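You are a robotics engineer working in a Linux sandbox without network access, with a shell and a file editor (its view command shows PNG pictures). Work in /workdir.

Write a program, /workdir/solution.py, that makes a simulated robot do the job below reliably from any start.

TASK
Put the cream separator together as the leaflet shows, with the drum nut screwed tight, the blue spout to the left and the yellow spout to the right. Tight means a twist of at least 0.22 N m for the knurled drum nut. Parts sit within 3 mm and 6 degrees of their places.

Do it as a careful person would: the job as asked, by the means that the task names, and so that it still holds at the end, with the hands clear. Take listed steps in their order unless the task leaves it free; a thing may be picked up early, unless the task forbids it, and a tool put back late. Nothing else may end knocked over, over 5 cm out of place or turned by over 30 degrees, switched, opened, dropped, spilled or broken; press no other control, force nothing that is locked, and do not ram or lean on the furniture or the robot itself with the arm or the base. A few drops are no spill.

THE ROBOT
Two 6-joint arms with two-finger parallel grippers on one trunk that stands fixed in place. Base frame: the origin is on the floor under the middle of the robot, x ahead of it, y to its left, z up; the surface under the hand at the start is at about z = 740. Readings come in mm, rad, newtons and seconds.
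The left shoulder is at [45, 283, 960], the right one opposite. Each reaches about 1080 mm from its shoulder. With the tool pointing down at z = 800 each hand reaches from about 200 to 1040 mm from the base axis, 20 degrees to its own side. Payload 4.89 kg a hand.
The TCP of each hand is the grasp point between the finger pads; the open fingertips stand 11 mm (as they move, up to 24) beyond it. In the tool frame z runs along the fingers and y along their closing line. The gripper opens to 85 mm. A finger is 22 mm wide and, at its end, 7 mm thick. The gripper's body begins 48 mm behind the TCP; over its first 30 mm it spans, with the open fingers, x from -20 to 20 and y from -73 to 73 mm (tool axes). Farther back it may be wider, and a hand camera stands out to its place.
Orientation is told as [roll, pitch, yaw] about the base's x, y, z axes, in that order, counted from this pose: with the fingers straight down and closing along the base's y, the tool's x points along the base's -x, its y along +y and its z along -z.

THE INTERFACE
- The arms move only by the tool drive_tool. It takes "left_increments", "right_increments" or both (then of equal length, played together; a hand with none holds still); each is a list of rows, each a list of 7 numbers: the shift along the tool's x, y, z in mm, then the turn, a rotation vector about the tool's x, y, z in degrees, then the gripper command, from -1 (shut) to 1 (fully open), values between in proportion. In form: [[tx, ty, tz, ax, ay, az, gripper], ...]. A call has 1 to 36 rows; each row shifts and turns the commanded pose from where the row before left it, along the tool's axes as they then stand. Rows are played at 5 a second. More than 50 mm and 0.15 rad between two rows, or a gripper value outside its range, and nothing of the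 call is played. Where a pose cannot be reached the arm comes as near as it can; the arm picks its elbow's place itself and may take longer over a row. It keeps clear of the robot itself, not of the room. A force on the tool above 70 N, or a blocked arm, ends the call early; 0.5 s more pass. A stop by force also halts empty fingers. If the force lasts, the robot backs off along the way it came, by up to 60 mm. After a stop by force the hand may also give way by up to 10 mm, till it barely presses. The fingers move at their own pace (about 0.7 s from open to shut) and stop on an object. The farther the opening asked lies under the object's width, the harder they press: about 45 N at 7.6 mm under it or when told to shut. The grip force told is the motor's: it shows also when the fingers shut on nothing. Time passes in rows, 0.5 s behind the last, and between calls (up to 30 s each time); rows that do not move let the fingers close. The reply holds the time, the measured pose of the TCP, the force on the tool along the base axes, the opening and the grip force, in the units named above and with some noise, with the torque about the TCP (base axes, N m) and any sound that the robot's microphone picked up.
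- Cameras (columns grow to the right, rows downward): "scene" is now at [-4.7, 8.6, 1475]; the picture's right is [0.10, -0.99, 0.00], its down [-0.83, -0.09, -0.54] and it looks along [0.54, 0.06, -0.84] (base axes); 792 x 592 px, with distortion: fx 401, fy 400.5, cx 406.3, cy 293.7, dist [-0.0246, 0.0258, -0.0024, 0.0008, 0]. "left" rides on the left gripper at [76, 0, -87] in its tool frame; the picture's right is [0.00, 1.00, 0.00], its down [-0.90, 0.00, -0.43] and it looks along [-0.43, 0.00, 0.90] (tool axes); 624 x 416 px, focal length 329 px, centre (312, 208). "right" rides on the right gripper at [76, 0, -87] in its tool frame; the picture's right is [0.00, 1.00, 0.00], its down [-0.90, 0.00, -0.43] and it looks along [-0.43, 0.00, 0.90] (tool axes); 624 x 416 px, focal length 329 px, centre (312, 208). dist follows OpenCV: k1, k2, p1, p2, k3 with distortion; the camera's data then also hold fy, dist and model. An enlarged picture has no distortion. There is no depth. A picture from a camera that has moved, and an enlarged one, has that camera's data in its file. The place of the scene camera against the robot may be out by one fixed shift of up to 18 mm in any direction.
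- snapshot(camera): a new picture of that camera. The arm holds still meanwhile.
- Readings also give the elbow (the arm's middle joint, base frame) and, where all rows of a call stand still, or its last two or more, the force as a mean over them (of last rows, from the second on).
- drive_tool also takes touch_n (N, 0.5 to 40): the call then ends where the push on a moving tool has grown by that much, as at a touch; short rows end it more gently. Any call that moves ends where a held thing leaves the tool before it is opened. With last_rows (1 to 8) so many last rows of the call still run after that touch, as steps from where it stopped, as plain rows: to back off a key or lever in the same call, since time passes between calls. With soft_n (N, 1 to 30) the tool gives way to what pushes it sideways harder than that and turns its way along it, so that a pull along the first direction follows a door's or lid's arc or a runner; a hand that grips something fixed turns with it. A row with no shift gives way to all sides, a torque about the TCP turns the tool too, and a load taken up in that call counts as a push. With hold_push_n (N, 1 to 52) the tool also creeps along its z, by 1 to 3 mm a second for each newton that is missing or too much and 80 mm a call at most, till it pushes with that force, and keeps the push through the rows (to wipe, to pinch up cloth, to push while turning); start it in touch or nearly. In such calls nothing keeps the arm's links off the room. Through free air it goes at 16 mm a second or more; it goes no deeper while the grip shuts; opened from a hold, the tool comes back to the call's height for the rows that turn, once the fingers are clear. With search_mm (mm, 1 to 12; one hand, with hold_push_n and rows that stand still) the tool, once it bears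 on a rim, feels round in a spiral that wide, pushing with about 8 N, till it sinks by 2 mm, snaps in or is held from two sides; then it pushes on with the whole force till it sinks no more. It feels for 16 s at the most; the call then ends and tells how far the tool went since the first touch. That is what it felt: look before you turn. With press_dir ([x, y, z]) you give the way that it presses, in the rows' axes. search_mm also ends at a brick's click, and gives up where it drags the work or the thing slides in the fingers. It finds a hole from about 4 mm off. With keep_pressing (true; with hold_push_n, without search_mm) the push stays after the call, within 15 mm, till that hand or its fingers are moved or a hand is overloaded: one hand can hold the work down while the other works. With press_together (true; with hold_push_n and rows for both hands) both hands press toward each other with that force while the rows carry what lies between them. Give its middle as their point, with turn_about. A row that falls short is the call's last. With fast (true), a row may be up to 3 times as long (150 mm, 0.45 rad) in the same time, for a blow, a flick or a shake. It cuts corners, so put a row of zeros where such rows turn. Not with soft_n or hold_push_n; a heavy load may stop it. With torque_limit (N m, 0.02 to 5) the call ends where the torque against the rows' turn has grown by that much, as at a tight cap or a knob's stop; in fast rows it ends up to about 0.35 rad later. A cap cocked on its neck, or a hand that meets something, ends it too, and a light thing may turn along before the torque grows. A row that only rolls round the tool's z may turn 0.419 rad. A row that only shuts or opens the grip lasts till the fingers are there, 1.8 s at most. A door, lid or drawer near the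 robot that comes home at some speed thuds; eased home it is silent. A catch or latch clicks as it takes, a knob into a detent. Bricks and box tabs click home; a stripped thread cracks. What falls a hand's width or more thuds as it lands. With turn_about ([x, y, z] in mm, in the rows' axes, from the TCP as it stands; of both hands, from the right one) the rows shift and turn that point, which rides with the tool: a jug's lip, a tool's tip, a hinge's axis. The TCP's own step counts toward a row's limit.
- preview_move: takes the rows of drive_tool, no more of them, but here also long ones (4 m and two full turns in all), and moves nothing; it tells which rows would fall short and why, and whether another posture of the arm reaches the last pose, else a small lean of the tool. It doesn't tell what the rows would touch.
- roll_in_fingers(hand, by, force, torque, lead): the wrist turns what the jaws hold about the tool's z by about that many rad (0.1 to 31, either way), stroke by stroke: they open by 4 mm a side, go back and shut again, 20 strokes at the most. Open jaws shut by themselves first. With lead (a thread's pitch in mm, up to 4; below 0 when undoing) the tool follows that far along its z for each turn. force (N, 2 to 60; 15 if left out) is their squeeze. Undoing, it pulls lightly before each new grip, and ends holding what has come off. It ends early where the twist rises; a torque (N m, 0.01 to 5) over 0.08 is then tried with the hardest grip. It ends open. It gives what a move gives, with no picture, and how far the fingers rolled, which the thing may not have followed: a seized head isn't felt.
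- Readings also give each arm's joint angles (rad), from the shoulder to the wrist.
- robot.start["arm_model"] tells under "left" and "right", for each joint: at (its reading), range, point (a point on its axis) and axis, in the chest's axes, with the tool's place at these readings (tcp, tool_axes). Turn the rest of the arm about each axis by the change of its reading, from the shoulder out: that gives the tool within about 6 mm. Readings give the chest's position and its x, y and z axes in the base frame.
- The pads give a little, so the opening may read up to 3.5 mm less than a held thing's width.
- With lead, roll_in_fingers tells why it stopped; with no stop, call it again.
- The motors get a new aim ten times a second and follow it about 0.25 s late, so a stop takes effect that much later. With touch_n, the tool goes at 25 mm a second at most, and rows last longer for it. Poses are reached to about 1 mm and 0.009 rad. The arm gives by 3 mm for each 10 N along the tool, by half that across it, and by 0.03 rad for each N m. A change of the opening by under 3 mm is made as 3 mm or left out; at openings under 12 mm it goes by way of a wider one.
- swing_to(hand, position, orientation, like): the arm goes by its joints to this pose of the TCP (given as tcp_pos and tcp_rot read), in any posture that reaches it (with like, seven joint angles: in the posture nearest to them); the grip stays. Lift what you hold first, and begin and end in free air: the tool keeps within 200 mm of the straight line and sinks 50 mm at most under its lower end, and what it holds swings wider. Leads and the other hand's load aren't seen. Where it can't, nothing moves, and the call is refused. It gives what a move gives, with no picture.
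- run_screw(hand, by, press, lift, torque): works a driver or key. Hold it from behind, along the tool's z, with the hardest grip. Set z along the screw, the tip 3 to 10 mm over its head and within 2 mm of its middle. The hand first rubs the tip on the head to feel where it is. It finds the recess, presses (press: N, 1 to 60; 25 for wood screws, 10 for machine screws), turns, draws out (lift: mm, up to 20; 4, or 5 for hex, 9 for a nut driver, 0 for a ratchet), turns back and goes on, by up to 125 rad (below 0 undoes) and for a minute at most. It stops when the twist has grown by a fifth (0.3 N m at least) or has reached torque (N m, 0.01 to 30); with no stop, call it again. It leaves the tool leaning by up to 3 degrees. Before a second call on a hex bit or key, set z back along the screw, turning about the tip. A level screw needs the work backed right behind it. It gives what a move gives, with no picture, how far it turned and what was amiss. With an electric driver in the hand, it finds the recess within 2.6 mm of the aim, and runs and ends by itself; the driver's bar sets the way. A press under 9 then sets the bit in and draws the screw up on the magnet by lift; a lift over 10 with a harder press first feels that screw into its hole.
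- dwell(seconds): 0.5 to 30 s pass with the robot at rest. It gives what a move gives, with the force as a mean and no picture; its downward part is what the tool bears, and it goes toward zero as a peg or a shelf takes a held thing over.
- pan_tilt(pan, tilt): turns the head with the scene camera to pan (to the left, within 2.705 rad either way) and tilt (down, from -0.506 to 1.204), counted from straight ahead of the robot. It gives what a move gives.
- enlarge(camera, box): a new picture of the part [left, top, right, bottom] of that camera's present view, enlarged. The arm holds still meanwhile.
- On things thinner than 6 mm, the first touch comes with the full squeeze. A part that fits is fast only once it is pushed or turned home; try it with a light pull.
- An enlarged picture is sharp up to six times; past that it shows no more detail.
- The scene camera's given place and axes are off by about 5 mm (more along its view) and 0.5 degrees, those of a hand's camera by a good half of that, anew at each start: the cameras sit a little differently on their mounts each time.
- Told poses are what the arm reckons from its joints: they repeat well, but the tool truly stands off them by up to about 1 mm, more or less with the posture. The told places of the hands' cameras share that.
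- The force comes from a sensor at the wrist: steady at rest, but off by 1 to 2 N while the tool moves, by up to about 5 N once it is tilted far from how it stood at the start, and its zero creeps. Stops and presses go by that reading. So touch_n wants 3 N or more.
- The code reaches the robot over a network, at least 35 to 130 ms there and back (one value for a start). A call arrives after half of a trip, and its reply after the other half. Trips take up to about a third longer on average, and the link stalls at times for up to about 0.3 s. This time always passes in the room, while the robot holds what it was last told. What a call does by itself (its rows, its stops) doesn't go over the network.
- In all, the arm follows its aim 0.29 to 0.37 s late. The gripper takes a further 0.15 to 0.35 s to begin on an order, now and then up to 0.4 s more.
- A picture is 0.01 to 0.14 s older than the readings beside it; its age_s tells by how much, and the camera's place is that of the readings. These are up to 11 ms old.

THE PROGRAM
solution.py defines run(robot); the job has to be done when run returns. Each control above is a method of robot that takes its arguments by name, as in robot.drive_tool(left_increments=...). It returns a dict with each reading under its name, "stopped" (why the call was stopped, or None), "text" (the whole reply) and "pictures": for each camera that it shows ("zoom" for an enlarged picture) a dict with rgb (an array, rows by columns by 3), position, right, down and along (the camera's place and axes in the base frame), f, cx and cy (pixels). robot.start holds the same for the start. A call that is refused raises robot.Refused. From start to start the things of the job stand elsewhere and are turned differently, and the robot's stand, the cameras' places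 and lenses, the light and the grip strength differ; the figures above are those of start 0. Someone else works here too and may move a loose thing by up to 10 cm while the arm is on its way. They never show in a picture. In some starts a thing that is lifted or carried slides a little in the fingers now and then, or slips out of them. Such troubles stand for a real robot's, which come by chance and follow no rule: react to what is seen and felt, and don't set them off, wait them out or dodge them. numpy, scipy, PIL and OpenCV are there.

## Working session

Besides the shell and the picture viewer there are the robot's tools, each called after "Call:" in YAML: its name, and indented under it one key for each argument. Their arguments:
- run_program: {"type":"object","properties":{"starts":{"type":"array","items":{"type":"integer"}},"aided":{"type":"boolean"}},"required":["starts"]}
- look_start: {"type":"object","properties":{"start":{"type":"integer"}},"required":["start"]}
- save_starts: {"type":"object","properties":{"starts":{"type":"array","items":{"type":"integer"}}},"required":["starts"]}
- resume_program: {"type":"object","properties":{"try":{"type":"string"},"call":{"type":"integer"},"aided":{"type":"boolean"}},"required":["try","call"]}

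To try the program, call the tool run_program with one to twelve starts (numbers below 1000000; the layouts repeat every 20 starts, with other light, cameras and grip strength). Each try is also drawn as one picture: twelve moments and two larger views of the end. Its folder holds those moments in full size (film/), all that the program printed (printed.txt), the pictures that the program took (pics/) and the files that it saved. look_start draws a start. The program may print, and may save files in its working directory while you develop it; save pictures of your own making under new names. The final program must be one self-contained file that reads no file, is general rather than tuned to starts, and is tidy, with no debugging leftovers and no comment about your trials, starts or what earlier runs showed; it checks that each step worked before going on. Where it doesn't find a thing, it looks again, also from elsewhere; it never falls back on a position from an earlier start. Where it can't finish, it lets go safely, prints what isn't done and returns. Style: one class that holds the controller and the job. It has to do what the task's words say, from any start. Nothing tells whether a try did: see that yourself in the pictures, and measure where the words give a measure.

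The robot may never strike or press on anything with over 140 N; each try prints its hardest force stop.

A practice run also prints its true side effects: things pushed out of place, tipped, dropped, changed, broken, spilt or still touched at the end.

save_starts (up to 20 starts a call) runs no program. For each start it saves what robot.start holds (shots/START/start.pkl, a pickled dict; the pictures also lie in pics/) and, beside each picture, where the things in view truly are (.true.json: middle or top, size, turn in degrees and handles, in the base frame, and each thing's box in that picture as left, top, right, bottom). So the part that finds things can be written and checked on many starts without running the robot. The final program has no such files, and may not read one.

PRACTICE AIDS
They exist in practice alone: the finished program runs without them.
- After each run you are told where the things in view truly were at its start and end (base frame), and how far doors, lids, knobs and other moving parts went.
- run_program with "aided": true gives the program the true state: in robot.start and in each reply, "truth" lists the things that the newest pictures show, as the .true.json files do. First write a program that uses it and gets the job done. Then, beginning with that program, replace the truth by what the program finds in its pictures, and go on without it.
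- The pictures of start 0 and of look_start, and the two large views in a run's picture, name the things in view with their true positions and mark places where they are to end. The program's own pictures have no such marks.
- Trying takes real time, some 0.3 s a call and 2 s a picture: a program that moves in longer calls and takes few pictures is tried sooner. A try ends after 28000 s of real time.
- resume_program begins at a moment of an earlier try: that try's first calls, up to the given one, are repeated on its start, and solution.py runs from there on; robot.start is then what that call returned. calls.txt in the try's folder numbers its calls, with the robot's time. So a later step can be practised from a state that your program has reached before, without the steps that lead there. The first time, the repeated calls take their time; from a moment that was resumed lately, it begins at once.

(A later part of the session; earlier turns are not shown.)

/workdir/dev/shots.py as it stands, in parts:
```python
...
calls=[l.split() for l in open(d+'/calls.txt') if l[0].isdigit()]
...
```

View /tmp/ends_059.png

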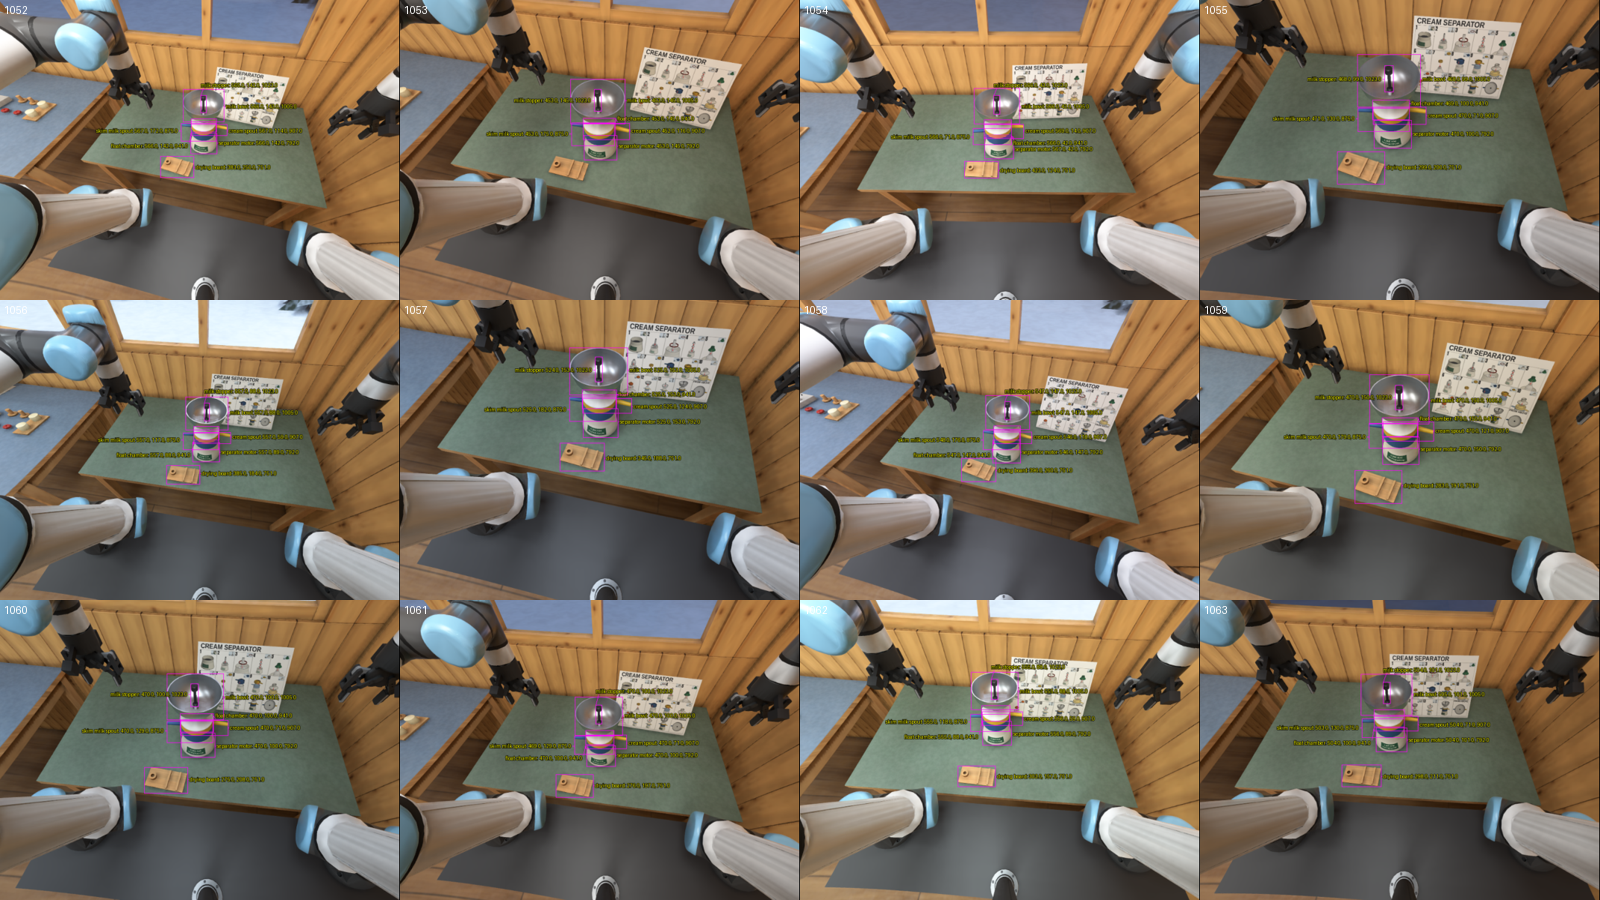

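View /tmp/checks_059.png

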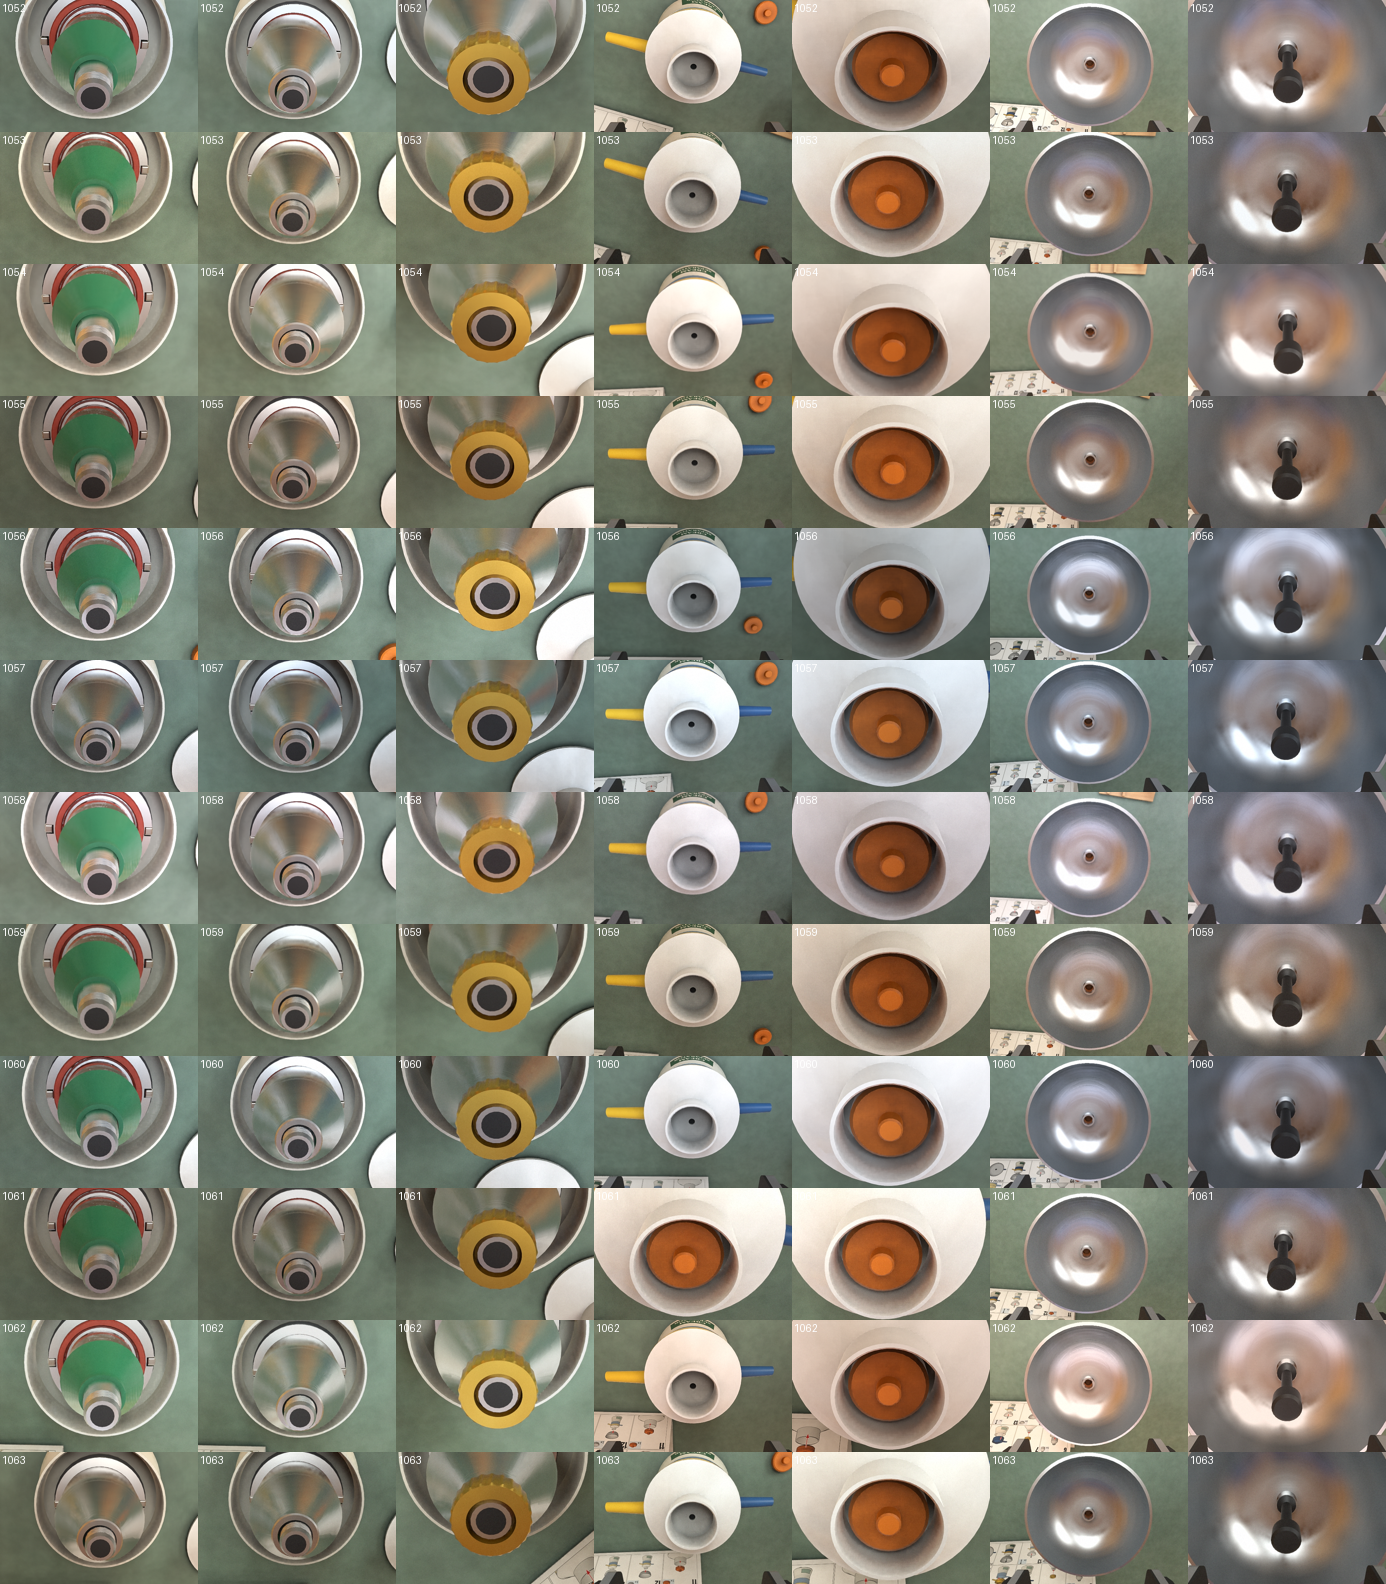

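Call:
run_program:
  starts: [1064,1065,1066,1067,1068,1069,1070,1071]

```text
start 1064: the program ran to its end; ended at 704 s after 331 calls; force stops 0; side effects: none; picture: runs/060_start1064/film.png
truly, at the start (base frame, mm): separator motor middle [565.0, 153.0, 792.0], turned -91.0 degrees; drum base middle [390.0, -16.0, 799.0], turned -93.0 degrees; rubber seal middle [388.0, 208.0, 759.0], turned -84.0 degrees; cone disc middle [704.0, 70.0, 753.0], turned 121.0 degrees; cone disc middle [532.0, -10.0, 753.0], turned 118.0 degrees; cone disc middle [562.0, -117.0, 753.0], turned -179.0 degrees; cone disc middle [744.0, 182.0, 753.0], turned 67.0 degrees; cone disc middle [643.0, -42.0, 753.0], turned 4.0 degrees; cone disc middle [675.0, -152.0, 753.0], turned -14.0 degrees; parting disc middle [658.0, -314.0, 755.0], turned -88.0 degrees; drum hood middle [556.0, -310.0, 786.0], turned -162.0 degrees; skim milk spout middle [407.0, 511.0, 777.0], turned 89.0 degrees; cream spout middle [393.0, -201.0, 763.0], turned -92.0 degrees; float chamber middle [603.0, 369.0, 771.0], turned -89.0 degrees; float middle [493.0, 286.0, 752.0], turned -106.0 degrees; milk bowl middle [642.0, 593.0, 781.0], turned -9.0 degrees
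truly, at the end (base frame, mm): separator motor middle [565.0, 153.0, 792.0], turned -91.0 degrees; drum base middle [565.0, 152.0, 873.0], turned -90.0 degrees; rubber seal middle [564.0, 151.0, 825.0], turned -72.0 degrees; cone disc middle [565.0, 152.0, 840.0], turned 122.0 degrees; cone disc middle [565.0, 152.0, 848.0], turned 119.0 degrees; cone disc middle [565.0, 152.0, 872.0], turned -178.0 degrees; cone disc middle [565.0, 152.0, 856.0], turned 68.0 degrees; cone disc middle [565.0, 152.0, 880.0], turned -14.0 degrees; skim milk spout middle [566.0, 182.0, 875.0], turned 89.0 degrees; cream spout middle [565.0, 124.0, 907.0], turned -91.0 degrees; float chamber middle [565.0, 152.0, 941.0], turned -89.0 degrees; float middle [565.0, 152.0, 953.0], turned -122.0 degrees; milk bowl middle [565.0, 152.0, 1005.0], turned 0.0 degrees; milk stopper middle [564.0, 152.0, 1023.0], turned -84.0 degrees; knurled drum nut middle [565.0, 152.0, 927.0], turned 38.0 degrees; drying board middle [385.0, 240.0, 751.0], turned -84.0 degrees
The separator is assembled.

start 1065: the program ran to its end; ended at 732 s after 365 calls; force stops 0; side effects: none; picture: runs/060_start1065/film.png
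truly, at the start (base frame, mm): separator motor middle [520.0, 150.0, 792.0], turned -90.0 degrees; drum base middle [368.0, -38.0, 799.0], turned -90.0 degrees; rubber seal middle [332.0, 220.0, 759.0], turned -95.0 degrees; cone disc middle [471.0, 5.0, 753.0], turned -85.0 degrees; cone disc middle [550.0, -17.0, 753.0], turned -95.0 degrees; cone disc middle [501.0, -164.0, 753.0], turned -87.0 degrees; cone disc middle [669.0, 109.0, 753.0], turned -98.0 degrees; cone disc middle [664.0, 8.0, 753.0], turned -98.0 degrees; cone disc middle [622.0, -120.0, 753.0], turned -25.0 degrees; parting disc middle [436.0, -373.0, 755.0], turned 139.0 degrees; drum hood middle [607.0, -349.0, 786.0], turned -91.0 degrees; skim milk spout middle [373.0, 514.0, 777.0], turned 82.0 degrees; cream spout middle [383.0, -204.0, 763.0], turned -92.0 degrees; float chamber middle [533.0, 371.0, 771.0], turned -89.0 degrees; float middle [691.0, 214.0, 752.0], turned -46.0 degrees; milk bowl middle [625.0, 568.0, 781.0], turned 91.0 degrees
truly, at the end (base frame, mm): separator motor middle [520.0, 150.0, 792.0], turned -90.0 degrees; drum base middle [520.0, 150.0, 873.0], turned -89.0 degrees; skim milk spout middle [520.0, 179.0, 875.0], turned 90.0 degrees; cream spout middle [520.0, 121.0, 907.0], turned -90.0 degrees; float chamber middle [519.0, 151.0, 941.0], turned -104.0 degrees; float middle [520.0, 151.0, 953.0], turned -46.0 degrees; milk bowl middle [519.0, 151.0, 1005.0], turned 91.0 degrees; milk stopper middle [519.0, 151.0, 1023.0], turned -95.0 degrees; knurled drum nut middle [520.0, 150.0, 927.0], turned -48.0 degrees; drying board middle [334.0, 252.0, 751.0], turned -95.0 degrees
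Trouble: stopped in row 7 (left hand): the held thing left the tool; the commanded pose is now the measured one.
The separator is assembled.

start 1066: the program ran to its end; ended at 1037 s after 571 calls; force stops 0; side effects: none; picture: runs/060_start1066/film.png
truly, at the start (base frame, mm): separator motor middle [470.0, 100.0, 792.0], turned -90.0 degrees; drum base middle [355.0, -53.0, 799.0], turned 0.0 degrees; rubber seal middle [278.0, 161.0, 759.0], turned -97.0 degrees; cone disc middle [628.0, 96.0, 753.0], turned 61.0 degrees; cone disc middle [423.0, -159.0, 753.0], turned -145.0 degrees; cone disc middle [538.0, -267.0, 753.0], turned 101.0 degrees; cone disc middle [619.0, -18.0, 753.0], turned 103.0 degrees; cone disc middle [615.0, -115.0, 753.0], turned 109.0 degrees; cone disc middle [494.0, -63.0, 753.0], turned 92.0 degrees; parting disc middle [547.0, -388.0, 755.0], turned 43.0 degrees; drum hood middle [389.0, -464.0, 786.0], turned -17.0 degrees; skim milk spout middle [301.0, 458.0, 777.0], turned 89.0 degrees; cream spout middle [298.0, -222.0, 763.0], turned -90.0 degrees; float chamber middle [545.0, 300.0, 771.0], turned -66.0 degrees; float middle [402.0, 278.0, 752.0], turned -111.0 degrees; milk bowl middle [532.0, 533.0, 781.0], turned -139.0 degrees
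truly, at the end (base frame, mm): separator motor middle [470.0, 100.0, 792.0], turned -90.0 degrees; skim milk spout middle [470.0, 128.0, 875.0], turned 89.0 degrees; cream spout middle [471.0, 71.0, 907.0], turned -89.0 degrees; float chamber middle [470.0, 100.0, 941.0], turned -62.0 degrees; float middle [471.0, 99.0, 953.0], turned -111.0 degrees; milk bowl middle [470.0, 100.0, 1005.0], turned -144.0 degrees; milk stopper middle [469.0, 100.0, 1023.0], turned -98.0 degrees; drying board middle [282.0, 193.0, 751.0], turned -97.0 degrees
Trouble: stopped in row 7 (right hand): the held thing left the tool; the commanded pose is now the measured one.
Trouble: stopped in row 5 (right hand): the held thing left the tool; the commanded pose is now the measured one.
Trouble: stopped in row 7 (right hand): the held thing left the tool; the commanded pose is now the measured one.
Trouble: stopped in row 15 (right hand): the held thing left the tool; the commanded pose is now the measured one.
Trouble: stopped in row 5 (right hand): the held thing left the tool; the commanded pose is now the measured one.
Trouble: stopped in row 5 (left hand): the held thing left the tool; the commanded pose is now the measured one.
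Trouble: the bowl does not go onto its seat.
The separator is assembled.

start 1067: the program ran to its end; ended at 3005 s after 1277 calls; force stops 0; side effects: none; picture: runs/060_start1067/film.png
truly, at the start (base frame, mm): separator motor middle [455.0, 76.0, 792.0], turned -100.0 degrees; drum base middle [284.0, -147.0, 799.0], turned -97.0 degrees; rubber seal middle [297.0, 71.0, 759.0], turned -94.0 degrees; cone disc middle [602.0, 21.0, 753.0], turned -152.0 degrees; cone disc middle [427.0, -184.0, 753.0], turned 150.0 degrees; cone disc middle [458.0, -318.0, 753.0], turned -86.0 degrees; cone disc middle [561.0, -91.0, 753.0], turned -87.0 degrees; cone disc middle [543.0, -189.0, 753.0], turned 73.0 degrees; cone disc middle [609.0, -304.0, 753.0], turned -172.0 degrees; parting disc middle [489.0, -483.0, 755.0], turned 43.0 degrees; drum hood middle [416.0, -79.0, 786.0], turned -98.0 degrees; skim milk spout middle [316.0, 403.0, 777.0], turned 92.0 degrees; cream spout middle [324.0, -343.0, 763.0], turned -89.0 degrees; float chamber middle [678.0, 206.0, 771.0], turned -67.0 degrees; float middle [517.0, 241.0, 752.0], turned 20.0 degrees; milk bowl middle [580.0, 540.0, 781.0], turned -35.0 degrees
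truly, at the end (base frame, mm): separator motor middle [454.0, 76.0, 792.0], turned -90.0 degrees; drum base middle [454.0, 77.0, 873.0], turned -90.0 degrees; rubber seal middle [454.0, 76.0, 825.0], turned -70.0 degrees; cone disc middle [454.0, 77.0, 840.0], turned -153.0 degrees; cone disc middle [454.0, 77.0, 856.0], turned 149.0 degrees; cone disc middle [470.0, -265.0, 753.0], turned -75.0 degrees; cone disc middle [454.0, 77.0, 848.0], turned -87.0 degrees; cone disc middle [466.0, 35.0, 848.0], turned 44.0 degrees; cone disc middle [609.0, -304.0, 753.0], turned -172.0 degrees; parting disc middle [489.0, -483.0, 755.0], turned 43.0 degrees; drum hood middle [416.0, -79.0, 786.0], turned -98.0 degrees; skim milk spout middle [316.0, 403.0, 777.0], turned 92.0 degrees; cream spout middle [324.0, -343.0, 763.0], turned -89.0 degrees; float chamber middle [678.0, 206.0, 771.0], turned -67.0 degrees; float middle [517.0, 241.0, 752.0], turned 20.0 degrees; milk bowl middle [580.0, 540.0, 781.0], turned -35.0 degrees
Trouble: stopped in row 15 (right hand): the held thing left the tool; the commanded pose is now the measured one.
Trouble: the disc does not go onto its seat.
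Trouble: the disc does not go onto its seat.
Trouble: the disc does not go onto its seat.
Trouble: the disc does not go onto its seat.
Stopped: the search for a way on takes too long. Not fitted: disc, disc, disc, parting disc, hood, nut, blue spout, yellow spout, chamber, float, bowl, stopper.

start 1068: the program ran to its end; ended at 745 s after 370 calls; force stops 0; side effects: none; picture: runs/060_start1068/film.png
truly, at the start (base frame, mm): separator motor middle [509.0, -9.0, 792.0], turned 88.0 degrees; drum base middle [341.0, -187.0, 799.0], turned 88.0 degrees; rubber seal middle [341.0, 99.0, 759.0], turned -87.0 degrees; cone disc middle [499.0, -161.0, 753.0], turned -68.0 degrees; cone disc middle [694.0, -69.0, 753.0], turned -121.0 degrees; cone disc middle [618.0, -540.0, 753.0], turned 111.0 degrees; cone disc middle [607.0, -136.0, 753.0], turned -86.0 degrees; cone disc middle [511.0, -430.0, 753.0], turned 173.0 degrees; cone disc middle [619.0, -347.0, 753.0], turned -113.0 degrees; parting disc middle [625.0, -225.0, 755.0], turned -66.0 degrees; drum hood middle [471.0, -282.0, 786.0], turned -151.0 degrees; skim milk spout middle [426.0, 377.0, 777.0], turned -67.0 degrees; cream spout middle [377.0, -457.0, 763.0], turned -104.0 degrees; float chamber middle [522.0, 162.0, 771.0], turned -97.0 degrees; float middle [643.0, 214.0, 752.0], turned 0.0 degrees; milk bowl middle [687.0, 368.0, 781.0], turned 90.0 degrees
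truly, at the end (base frame, mm): separator motor middle [511.0, -8.0, 792.0], turned -90.0 degrees; rubber seal middle [511.0, -9.0, 825.0], turned -79.0 degrees; cone disc middle [511.0, -9.0, 856.0], turned -120.0 degrees; skim milk spout middle [511.0, 20.0, 875.0], turned 90.0 degrees; cream spout middle [512.0, -37.0, 907.0], turned -90.0 degrees; float chamber middle [511.0, -8.0, 941.0], turned -97.0 degrees; milk bowl middle [512.0, -8.0, 1005.0], turned 90.0 degrees; milk stopper middle [511.0, -8.0, 1023.0], turned -87.0 degrees; knurled drum nut middle [511.0, -9.0, 927.0], turned 117.0 degrees; drying board middle [339.0, 131.0, 751.0], turned -87.0 degrees
The separator is assembled.

start 1069: the program ran to its end; ended at 689 s after 328 calls; force stops 0; side effects: none; picture: runs/060_start1069/film.png
truly, at the start (base frame, mm): separator motor middle [459.0, 159.0, 792.0], turned -92.0 degrees; drum base middle [293.0, -54.0, 799.0], turned -87.0 degrees; rubber seal middle [296.0, 220.0, 759.0], turned -86.0 degrees; cone disc middle [438.0, 17.0, 753.0], turned -112.0 degrees; cone disc middle [464.0, -94.0, 753.0], turned -99.0 degrees; cone disc middle [471.0, -196.0, 753.0], turned -86.0 degrees; cone disc middle [545.0, 0.0, 753.0], turned -77.0 degrees; cone disc middle [619.0, -97.0, 753.0], turned -91.0 degrees; cone disc middle [577.0, -248.0, 753.0], turned -100.0 degrees; parting disc middle [611.0, -369.0, 755.0], turned 87.0 degrees; drum hood middle [460.0, -372.0, 786.0], turned 139.0 degrees; skim milk spout middle [354.0, 482.0, 777.0], turned 115.0 degrees; cream spout middle [311.0, -236.0, 763.0], turned -91.0 degrees; float chamber middle [549.0, 338.0, 771.0], turned 101.0 degrees; float middle [608.0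, 137.0, 752.0], turned -22.0 degrees; milk bowl middle [604.0, 539.0, 781.0], turned 87.0 degrees
truly, at the end (base frame, mm): separator motor middle [459.0, 159.0, 792.0], turned -91.0 degrees; drum base middle [459.0, 159.0, 873.0], turned -91.0 degrees; rubber seal middle [460.0, 159.0, 825.0], turned -55.0 degrees; cone disc middle [459.0, 158.0, 840.0], turned -124.0 degrees; cone disc middle [459.0, 158.0, 856.0], turned -98.0 degrees; cone disc middle [459.0, 158.0, 872.0], turned -85.0 degrees; cone disc middle [459.0, 158.0, 848.0], turned -73.0 degrees; cone disc middle [459.0, 158.0, 864.0], turned -90.0 degrees; skim milk spout middle [460.0, 187.0, 875.0], turned 89.0 degrees; cream spout middle [458.0, 130.0, 907.0], turned -91.0 degrees; float chamber middle [459.0, 159.0, 941.0], turned 101.0 degrees; float middle [459.0, 159.0, 953.0], turned -36.0 degrees; milk bowl middle [459.0, 159.0, 1005.0], turned 86.0 degrees; milk stopper middle [459.0, 159.0, 1023.0], turned -86.0 degrees; knurled drum nut middle [459.0, 159.0, 927.0], turned 174.0 degrees; drying board middle [294.0, 252.0, 751.0], turned -86.0 degrees
The separator is assembled.

start 1070: the program ran to its end; ended at 731 s after 358 calls; force stops 0; side effects: none; picture: runs/060_start1070/film.png
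truly, at the start (base frame, mm): separator motor middle [565.0, 43.0, 792.0], turned -175.0 degrees; drum base middle [454.0, -136.0, 799.0], turned -172.0 degrees; rubber seal middle [386.0, 139.0, 759.0], turned -83.0 degrees; cone disc middle [576.0, -101.0, 753.0], turned -97.0 degrees; cone disc middle [586.0, -199.0, 753.0], turned 167.0 degrees; cone disc middle [572.0, -290.0, 753.0], turned -62.0 degrees; cone disc middle [707.0, 42.0, 753.0], turned 133.0 degrees; cone disc middle [724.0, -56.0, 753.0], turned 161.0 degrees; cone disc middle [718.0, -170.0, 753.0], turned -174.0 degrees; parting disc middle [599.0, -493.0, 755.0], turned -82.0 degrees; drum hood middle [679.0, -392.0, 786.0], turned -8.0 degrees; skim milk spout middle [458.0, 427.0, 777.0], turned 86.0 degrees; cream spout middle [403.0, -317.0, 763.0], turned -96.0 degrees; float chamber middle [727.0, 233.0, 771.0], turned -127.0 degrees; float middle [543.0, 203.0, 752.0], turned -87.0 degrees; milk bowl middle [691.0, 479.0, 781.0], turned 131.0 degrees
truly, at the end (base frame, mm): separator motor middle [566.0, 42.0, 792.0], turned -90.0 degrees; drum base middle [566.0, 42.0, 873.0], turned 91.0 degrees; rubber seal middle [566.0, 43.0, 825.0], turned -82.0 degrees; cone disc middle [566.0, 42.0, 848.0], turned -82.0 degrees; cone disc middle [566.0, 42.0, 864.0], turned 167.0 degrees; cone disc middle [566.0, 42.0, 840.0], turned 137.0 degrees; skim milk spout middle [566.0, 71.0, 875.0], turned 91.0 degrees; cream spout middle [567.0, 13.0, 907.0], turned -89.0 degrees; float chamber middle [566.0, 42.0, 941.0], turned -126.0 degrees; float middle [567.0, 42.0, 953.0], turned -87.0 degrees; milk bowl middle [566.0, 43.0, 1005.0], turned 131.0 degrees; milk stopper middle [566.0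, 43.0, 1023.0], turned -83.0 degrees; knurled drum nut middle [566.0, 42.0, 927.0], turned -79.0 degrees; drying board middle [382.0, 171.0, 751.0], turned -83.0 degrees
The separator is assembled.

start 1071: the program ran to its end; ended at 721 s after 357 calls; force stops 0; side effects: none; picture: runs/060_start1071/film.png
truly, at the start (base frame, mm): separator motor middle [452.0, 115.0, 792.0], turned 175.0 degrees; drum base middle [336.0, -54.0, 799.0], turned -93.0 degrees; rubber seal middle [293.0, 132.0, 759.0], turned -88.0 degrees; cone disc middle [486.0, -23.0, 753.0], turned -82.0 degrees; cone disc middle [458.0, -102.0, 753.0], turned 96.0 degrees; cone disc middle [455.0, -180.0, 753.0], turned -90.0 degrees; cone disc middle [608.0, 79.0, 753.0], turned -141.0 degrees; cone disc middle [588.0, -54.0, 753.0], turned -153.0 degrees; cone disc middle [624.0, -166.0, 753.0], turned -85.0 degrees; parting disc middle [548.0, -308.0, 755.0], turned 36.0 degrees; drum hood middle [445.0, -267.0, 786.0], turned -86.0 degrees; skim milk spout middle [409.0, 531.0, 777.0], turned 105.0 degrees; cream spout middle [306.0, -220.0, 763.0], turned -96.0 degrees; float chamber middle [489.0, 291.0, 771.0], turned -92.0 degrees; float middle [366.0, 315.0, 752.0], turned -91.0 degrees; milk bowl middle [630.0, 526.0, 781.0], turned -160.0 degrees
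truly, at the end (base frame, mm): separator motor middle [450.0, 113.0, 792.0], turned -90.0 degrees; drum base middle [450.0, 113.0, 873.0], turned -89.0 degrees; rubber seal middle [450.0, 113.0, 825.0], turned -56.0 degrees; cone disc middle [450.0, 112.0, 848.0], turned -139.0 degrees; skim milk spout middle [450.0, 141.0, 875.0], turned 90.0 degrees; cream spout middle [450.0, 83.0, 907.0], turned -90.0 degrees; float chamber middle [451.0, 112.0, 941.0], turned -107.0 degrees; milk bowl middle [451.0, 113.0, 1005.0], turned -160.0 degrees; milk stopper middle [451.0, 112.0, 1023.0], turned -88.0 degrees; drying board middle [292.0, 164.0, 751.0], turned -88.0 degrees
The separator is assembled.
```

```bash
cd /workdir; python3 dev/verify.py 060; cat dev/shots.py; python3 - <<'E'
import re
L=[l.split() for l in open('runs/060_start1067/calls.txt') if l[0].isdigit()]
print(' '.join(f"{c[0]}:{c[3][:3]}" for c in L[110:260]))
E
```

```text
"""shots.py DIR out call call ...: the pictures of these calls side by side"""
import sys,glob,os
from PIL import Image,ImageDraw
d,out=sys.argv[1:3]; want=list(map(int,sys.argv[3:]))
calls=[l.split() for l in open(d+'/calls.txt') if l[0].isdigit()]
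shots=[int(c[0]) for c in calls if c[3] in('snapshot','enlarge')]
files=sorted((f for f in glob.glob(d+'/pics/*.png') if not os.path.basename(f).startswith('000')),key=lambda f:int(os.path.basename(f).split('_')[0]))
m=dict(zip(shots,files)); w,h=330,220; n=4
sheet=Image.new('RGB',(w*n,h*((len(want)+n-1)//n)))
for i,c in enumerate(want):
    im=Image.open(m[c]).convert('RGB').resize((w,h)); ImageDraw.Draw(im).text((3,3),str(c),fill='yellow'); sheet.paste(im,(i%n*w,i//n*h))
sheet.save(out)
111:dri 112:dri 113:enl 114:dri 115:dri 116:dri 117:enl 118:dri 119:dri 120:dri 121:dri 122:dri 123:enl 124:pre 125:dri 126:enl 127:dri 128:dri 129:enl 130:dri 131:dri 132:dri 133:enl 134:dri 135:dri 136:dri 137:dri 138:dri 139:enl 140:pre 141:dri 142:enl 143:dri 144:dri 145:enl 146:dri 147:dri 148:dri 149:enl 150:dri 151:dri 152:dri 153:dri 154:dri 155:enl 156:pre 157:dri 158:enl 159:dri 160:dri 161:enl 162:dri 163:dri 164:dri 165:dri 166:dri 167:dri 168:dri 169:sna 170:sna 171:dri 172:sna 173:sna 174:dri 175:sna 176:sna 177:dri 178:sna 179:sna 180:dri 181:pre 182:dri 183:enl 184:dri 185:enl 186:dri 187:enl 188:dri 189:enl 190:pre 191:dri 192:enl 193:pre 194:dri 195:enl 196:pre 197:dri 198:enl 199:dri 200:pre 201:dri 202:enl 203:pre 204:dri 205:enl 206:pre 207:dri 208:enl 209:dri 210:pre 211:dri 212:enl 213:pre 214:dri 215:enl 216:pre 217:dri 218:enl 219:pre 220:dri 221:enl 222:pre 223:dri 224:enl 225:pre 226:dri 227:enl 228:pre 229:dri 230:enl 231:pre 232:dri 233:enl 234:pre 235:dri 236:enl 237:dri 238:dri 239:sna 240:sna 241:dri 242:sna 243:sna 244:dri 245:sna 246:sna 247:dri 248:sna 249:sna 250:dri 251:dri 252:enl 253:dri 254:enl 255:dri 256:enl 257:pre 258:dri 259:enl 260:pre
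```

View /workdir/runs/060_start1067/film.png

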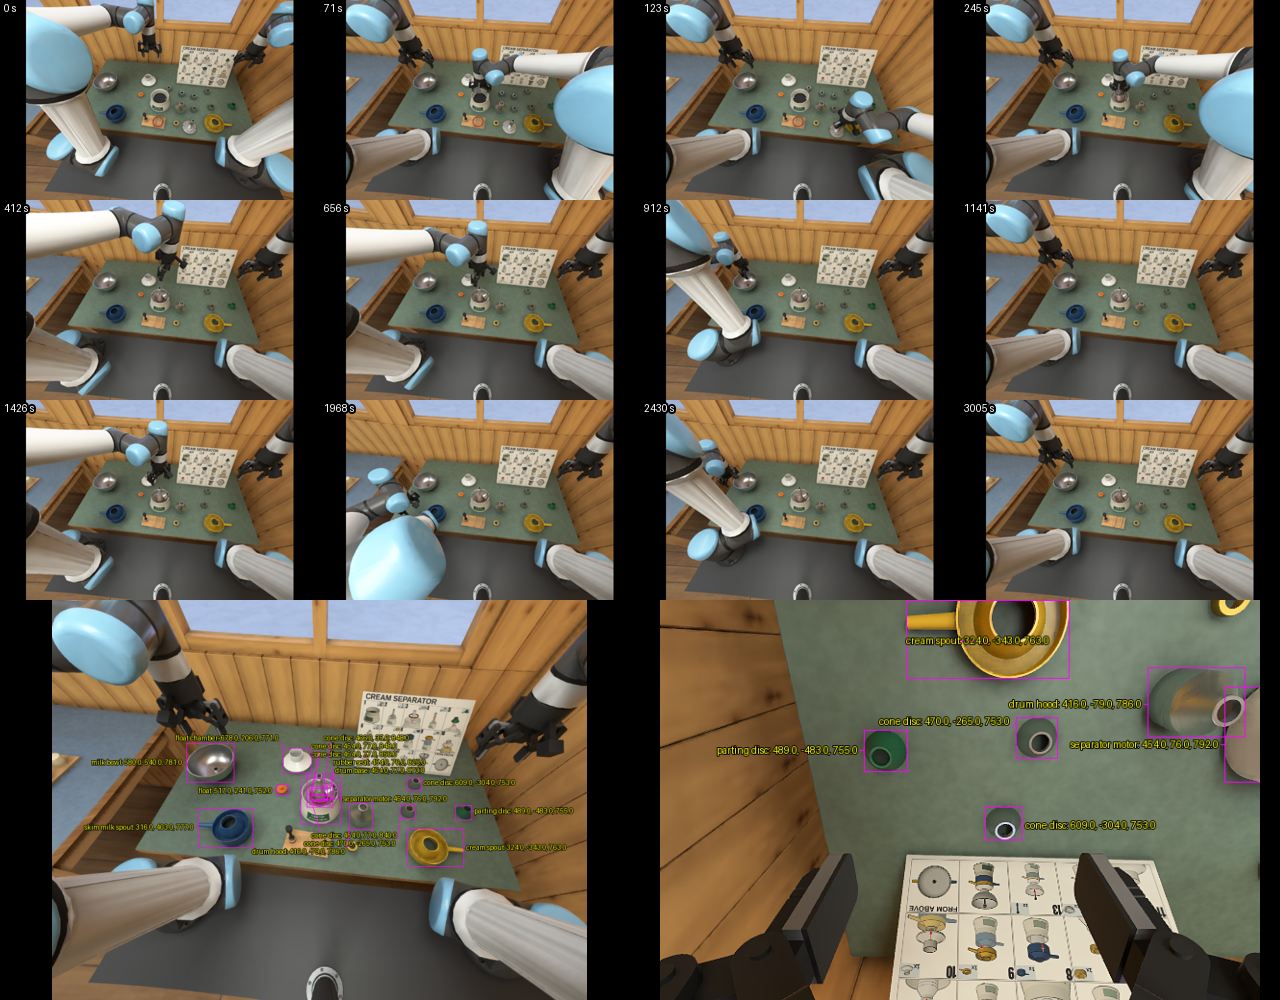

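```bash
cd /workdir && python3 dev/shots.py runs/060_start1067 /tmp/s.png 161 183 185 187 189 192 195 198 202 205 208 212 215 218 221 224 227 230 233 236; sed -n 160,170p runs/060_start1067/calls.txt
```

```text
160 258.2 s drive_tool
161 258.2 s enlarge
162 259.7 s drive_tool
163 261.3 s drive_tool
164 264.7 s drive_tool
165 266.1 s drive_tool
166 267.9 s drive_tool
167 269.0 s drive_tool
168 270.6 s drive_tool
169 270.6 s snapshot
170 270.7 s snapshot
```

View /tmp/s.png

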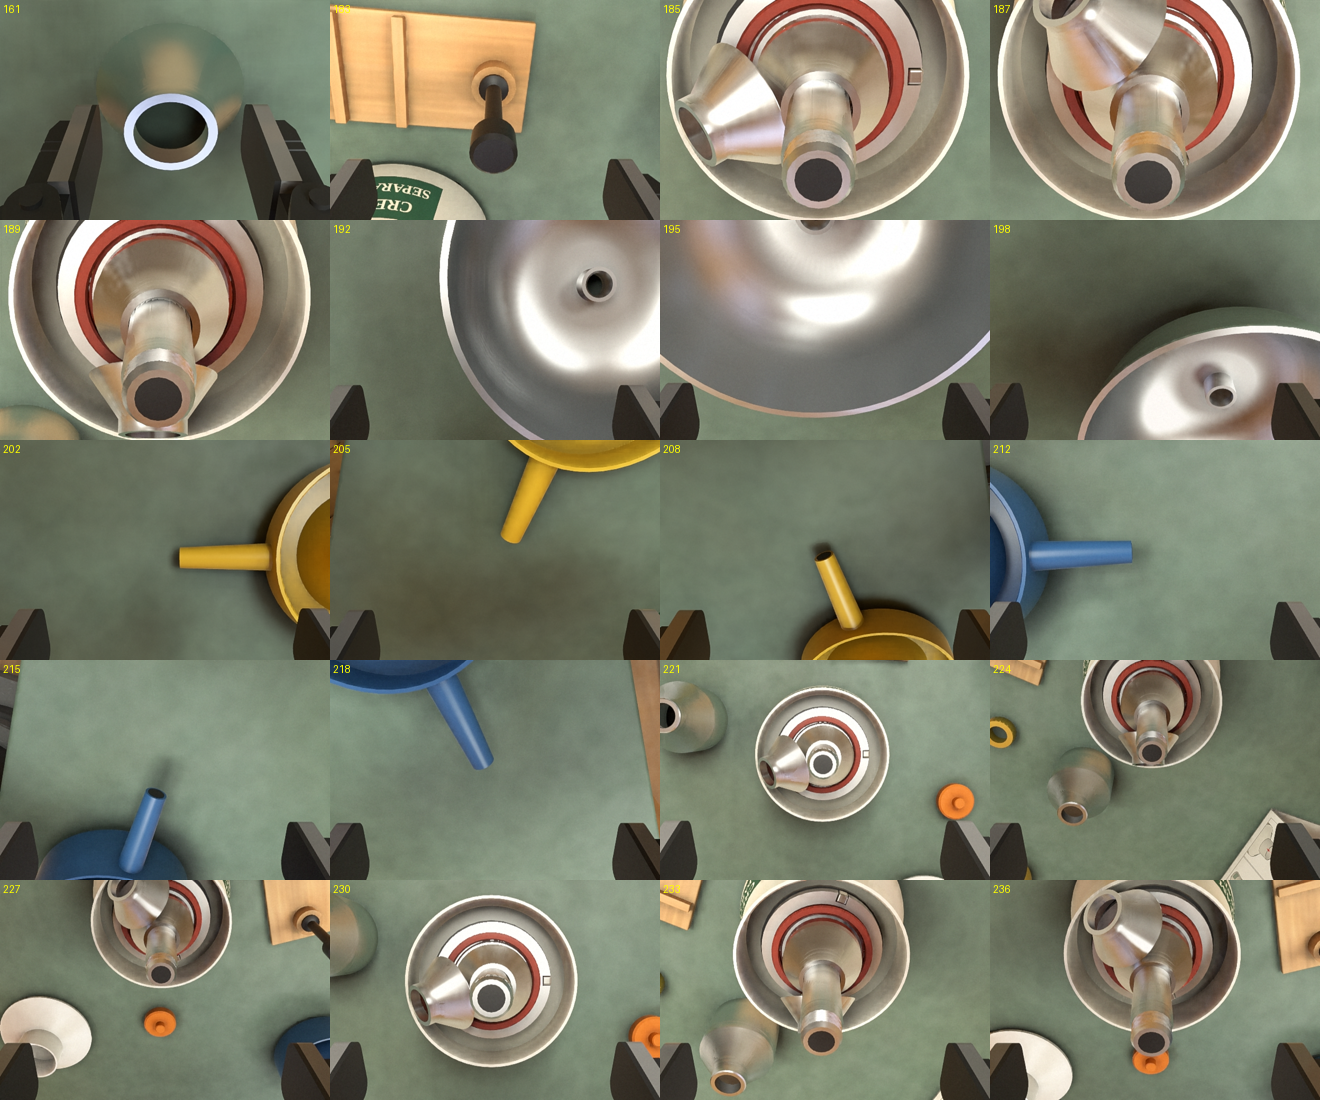

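```bash
cd /workdir && ls dev | tr '\n' ' '; echo; cat dev/t47.py; echo ----; cat dev/t49.py; echo ----; ls runs/060_start1067/pics | sed -n 1,12p; f=$(ls runs/060_start1067/pics/*zoom*.json | head -1); cat $f; nproc
```

```text
build.sh cal0.pkl cal1.pkl drop.py dry.sh e1.py e2.py e3.py e4.py e5.py e6.py e7.py e8.py ed.py geo.py lib0.py mk.sh mont.py probe.py refine.py shots.py sum.py t1.py t10.py t11.py t12.py t2.py t20.py t21.py t22.py t23.py t24.py t25.py t26.py t27.py t28.py t29.py t3.py t30.py t31.py t32.py t33.py t34.py t35.py t36.py t37.py t38.py t39.py t4.py t40.py t41.py t42.py t43.py t44.py t45.py t46.py t47.py t48.py t49.py t5.py t6.py t7.py t8.py t9.py times.py tip.py trace.py verify.py vlib.py x_blue.py x_blue2.py x_blue3.py x_blue4.py x_nut.py x_reaim.py 
"""why no seating plan for a seal flat on the table"""
import sys,pickle,glob,time,importlib.util,numpy as np
from types import SimpleNamespace as R
sp=importlib.util.spec_from_file_location('s',sys.argv[1]); S=importlib.util.module_from_spec(sp); sp.loader.exec_module(S)
np.set_printoptions(suppress=True,precision=1)
def rec(v):
    if isinstance(v,dict) and '__rec' in v: return R(**{k:rec(x) for k,x in v['__rec'].items()})
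    return [rec(x) for x in v] if isinstance(v,list) else v
class J(S.SeparatorJob):
    def __init__(s): s.missed=[]
    def use(s,h): s.hand=h
    def reachable(s,h,g): return True
j=J(); vars(j).update({k:rec(v) for k,v in pickle.load(open('runs/042_start45/state_c0065.pkl','rb')).items()})
seal=next(t for t in j.loose if t.name=='seal'); print(j.edges_of_table,j.board)
for xy in ((470,634),(480,500),(470,480),(460,600),(400,330)):
  for z in (740,739.6):
    seal.pos=np.r_[xy,z]; seal.rot=np.eye(3)
    ways=j.ways(seal,j.usual_holds('seal'))
    rooms=np.array([j.room('left',seal,w) for w in ways]); best=np.argsort(-rooms)[:3]
    print(xy,z,len(ways),'rooms',np.sort(rooms)[::-1][:5],[(round(j.yaw(ways[i].rot)),ways[i].hold.side) for i in best],'plan',j.plan_seating(seal) is not None)
hold=j.usual_holds('seal')[0]; seal.pos=np.r_[470,634,740.]
w=j.ways(seal,[hold])[0]; balls=j.sweep('left',j.approach(seal,w)[-1:],hold.width)[0]
low=balls[:,2]-balls[:,3]-740; print('lowest',np.sort(low)[:4],'big',np.sort(low[balls[:,3]>12])[:4])
----
"""t48.py PROGRAM name seed n: the planner's take loop, dry, for a part lying upright at random free places"""
import sys,pickle,glob,time,importlib.util,numpy as np
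from types import SimpleNamespace as R
sp=importlib.util.spec_from_file_location('s',sys.argv[1]); S=importlib.util.module_from_spec(sp); sp.loader.exec_module(S)
np.set_printoptions(suppress=True,precision=0)
def rec(v):
    if isinstance(v,dict) and '__rec' in v: return R(**{k:rec(x) for k,x in v['__rec'].items()})
    return [rec(x) for x in v] if isinstance(v,list) else v
class J(S.SeparatorJob):
    def __init__(s): s.missed=[]; s.keep_out=(np.zeros(2),0); s.log=[]
    def use(s,h): s.hand=h
    def reachable(s,h,g): return True
    def pick(s,thing,way):
        s.hold=way.hold; g=s.approach(thing,way)[-1]; s.load=s.in_tool(thing,g); s.aim[s.hand]=g; s.forget(thing); s.was=thing.pos[:2].copy(); return True
    def set_down(s):
        r=s.onto_table(s.hand,s.load,s.hold,s.yaw(s.aim[s.hand][1]))
        if r is None: raise RuntimeError('no room to put down')
        p=s.carried(s.load,r)
        if s.lean(p.rot)<70: p.pos[2]=740; p.rot=s.turn('z',s.heading(p.rot))
        s.loose.append(p); s.log.append(f'{p.name[:5]}{s.was}->{p.pos[:2]}t{s.hold.tilt}'); s.load=None
name=sys.argv[2]; rng=np.random.default_rng(int(sys.argv[3]))
dirs=[d for d in sorted(glob.glob('runs/034_*')+glob.glob('runs/042_*')+glob.glob('runs/045_*')) if len(glob.glob(d+'/state_c*'))>16]
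cases=[('runs/042_start45',(470,634))] if name=='seal' else []
cases+=[(rng.choice(dirs),None) for _ in range(int(sys.argv[4]))]
tally={}
for d,xy in cases:
    for f in sorted(glob.glob(d+'/state_c*')):
        j=J(); vars(j).update({k:rec(v) for k,v in pickle.load(open(f,'rb')).items()})
        if j.to_fit()[0]==name: break
    part=next(t for t in j.loose if t.name==name); j.forget(part); j.load=None; home=part.pos[:2].copy()
    if len(j.board)==2: b=np.array(j.board); u=(b[1]-b[0])/np.linalg.norm(b[1]-b[0]); mid=b[0]+32*u
    fr,bk,rt,lf=j.edges_of_table; lean=float(sys.argv[5]) if len(sys.argv)>5 else 0; part.rot=j.turn('z',rng.uniform(0,360))@j.turn('y',lean)
    while True:
        part.pos=np.r_[xy or home+rng.uniform(0,.8)*(j.stack[0].pos[:2]-home)+rng.normal(0,35,2),740.]; part.pos[2]+=740-j.bottom(part)
        q=j.surface(part)[:,:2]-mid; onboard=((abs(q@u)<80)&(abs(q@[-u[1],u[0]])<36)).any()
        if xy or j.gaps(j.surface(part)[None],j.stack+j.loose,False)[0]>0 and not onboard and part.pos[0]>fr+30: break
    j.loose=[t for t in j.loose if t.name!=name]+[part]; at=part.pos[:2].copy(); t=time.time()
    try: j.take(name); res=f'ok{len(j.log)}'
    except RuntimeError as e: res='FAIL'; j.log.append(str(e))
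    tally[res]=tally.get(res,0)+1
    if res=='FAIL': print(d[-7:],at,'motor',round(np.linalg.norm(at-j.stack[0].pos[:2])),'board',round(j.gaps(j.surface(part)[None],[])[0]),res,*j.log[:4],j.log[-1] if len(j.log)>4 else '',f'{time.time()-t:.0f}s',flush=True)
print(sys.argv[1],name,lean,dict(sorted(tally.items())))
----
000_left.json
000_left.png
000_right.json
000_right.png
000_scene.json
000_scene.png
003_left.json
003_left.png
004_right.json
004_right.png
007_left.json
007_left.png
{"position": [435.6, 174.5, 1015.1], "right": [0.985, 0.1724, -0.0004], "down": [0.1484, -0.8468, 0.5107], "along": [0.0877, -0.5031, -0.8598], "f": 495.3, "cx": 313.5, "cy": 208.0, "age_s": 0.023}2
```

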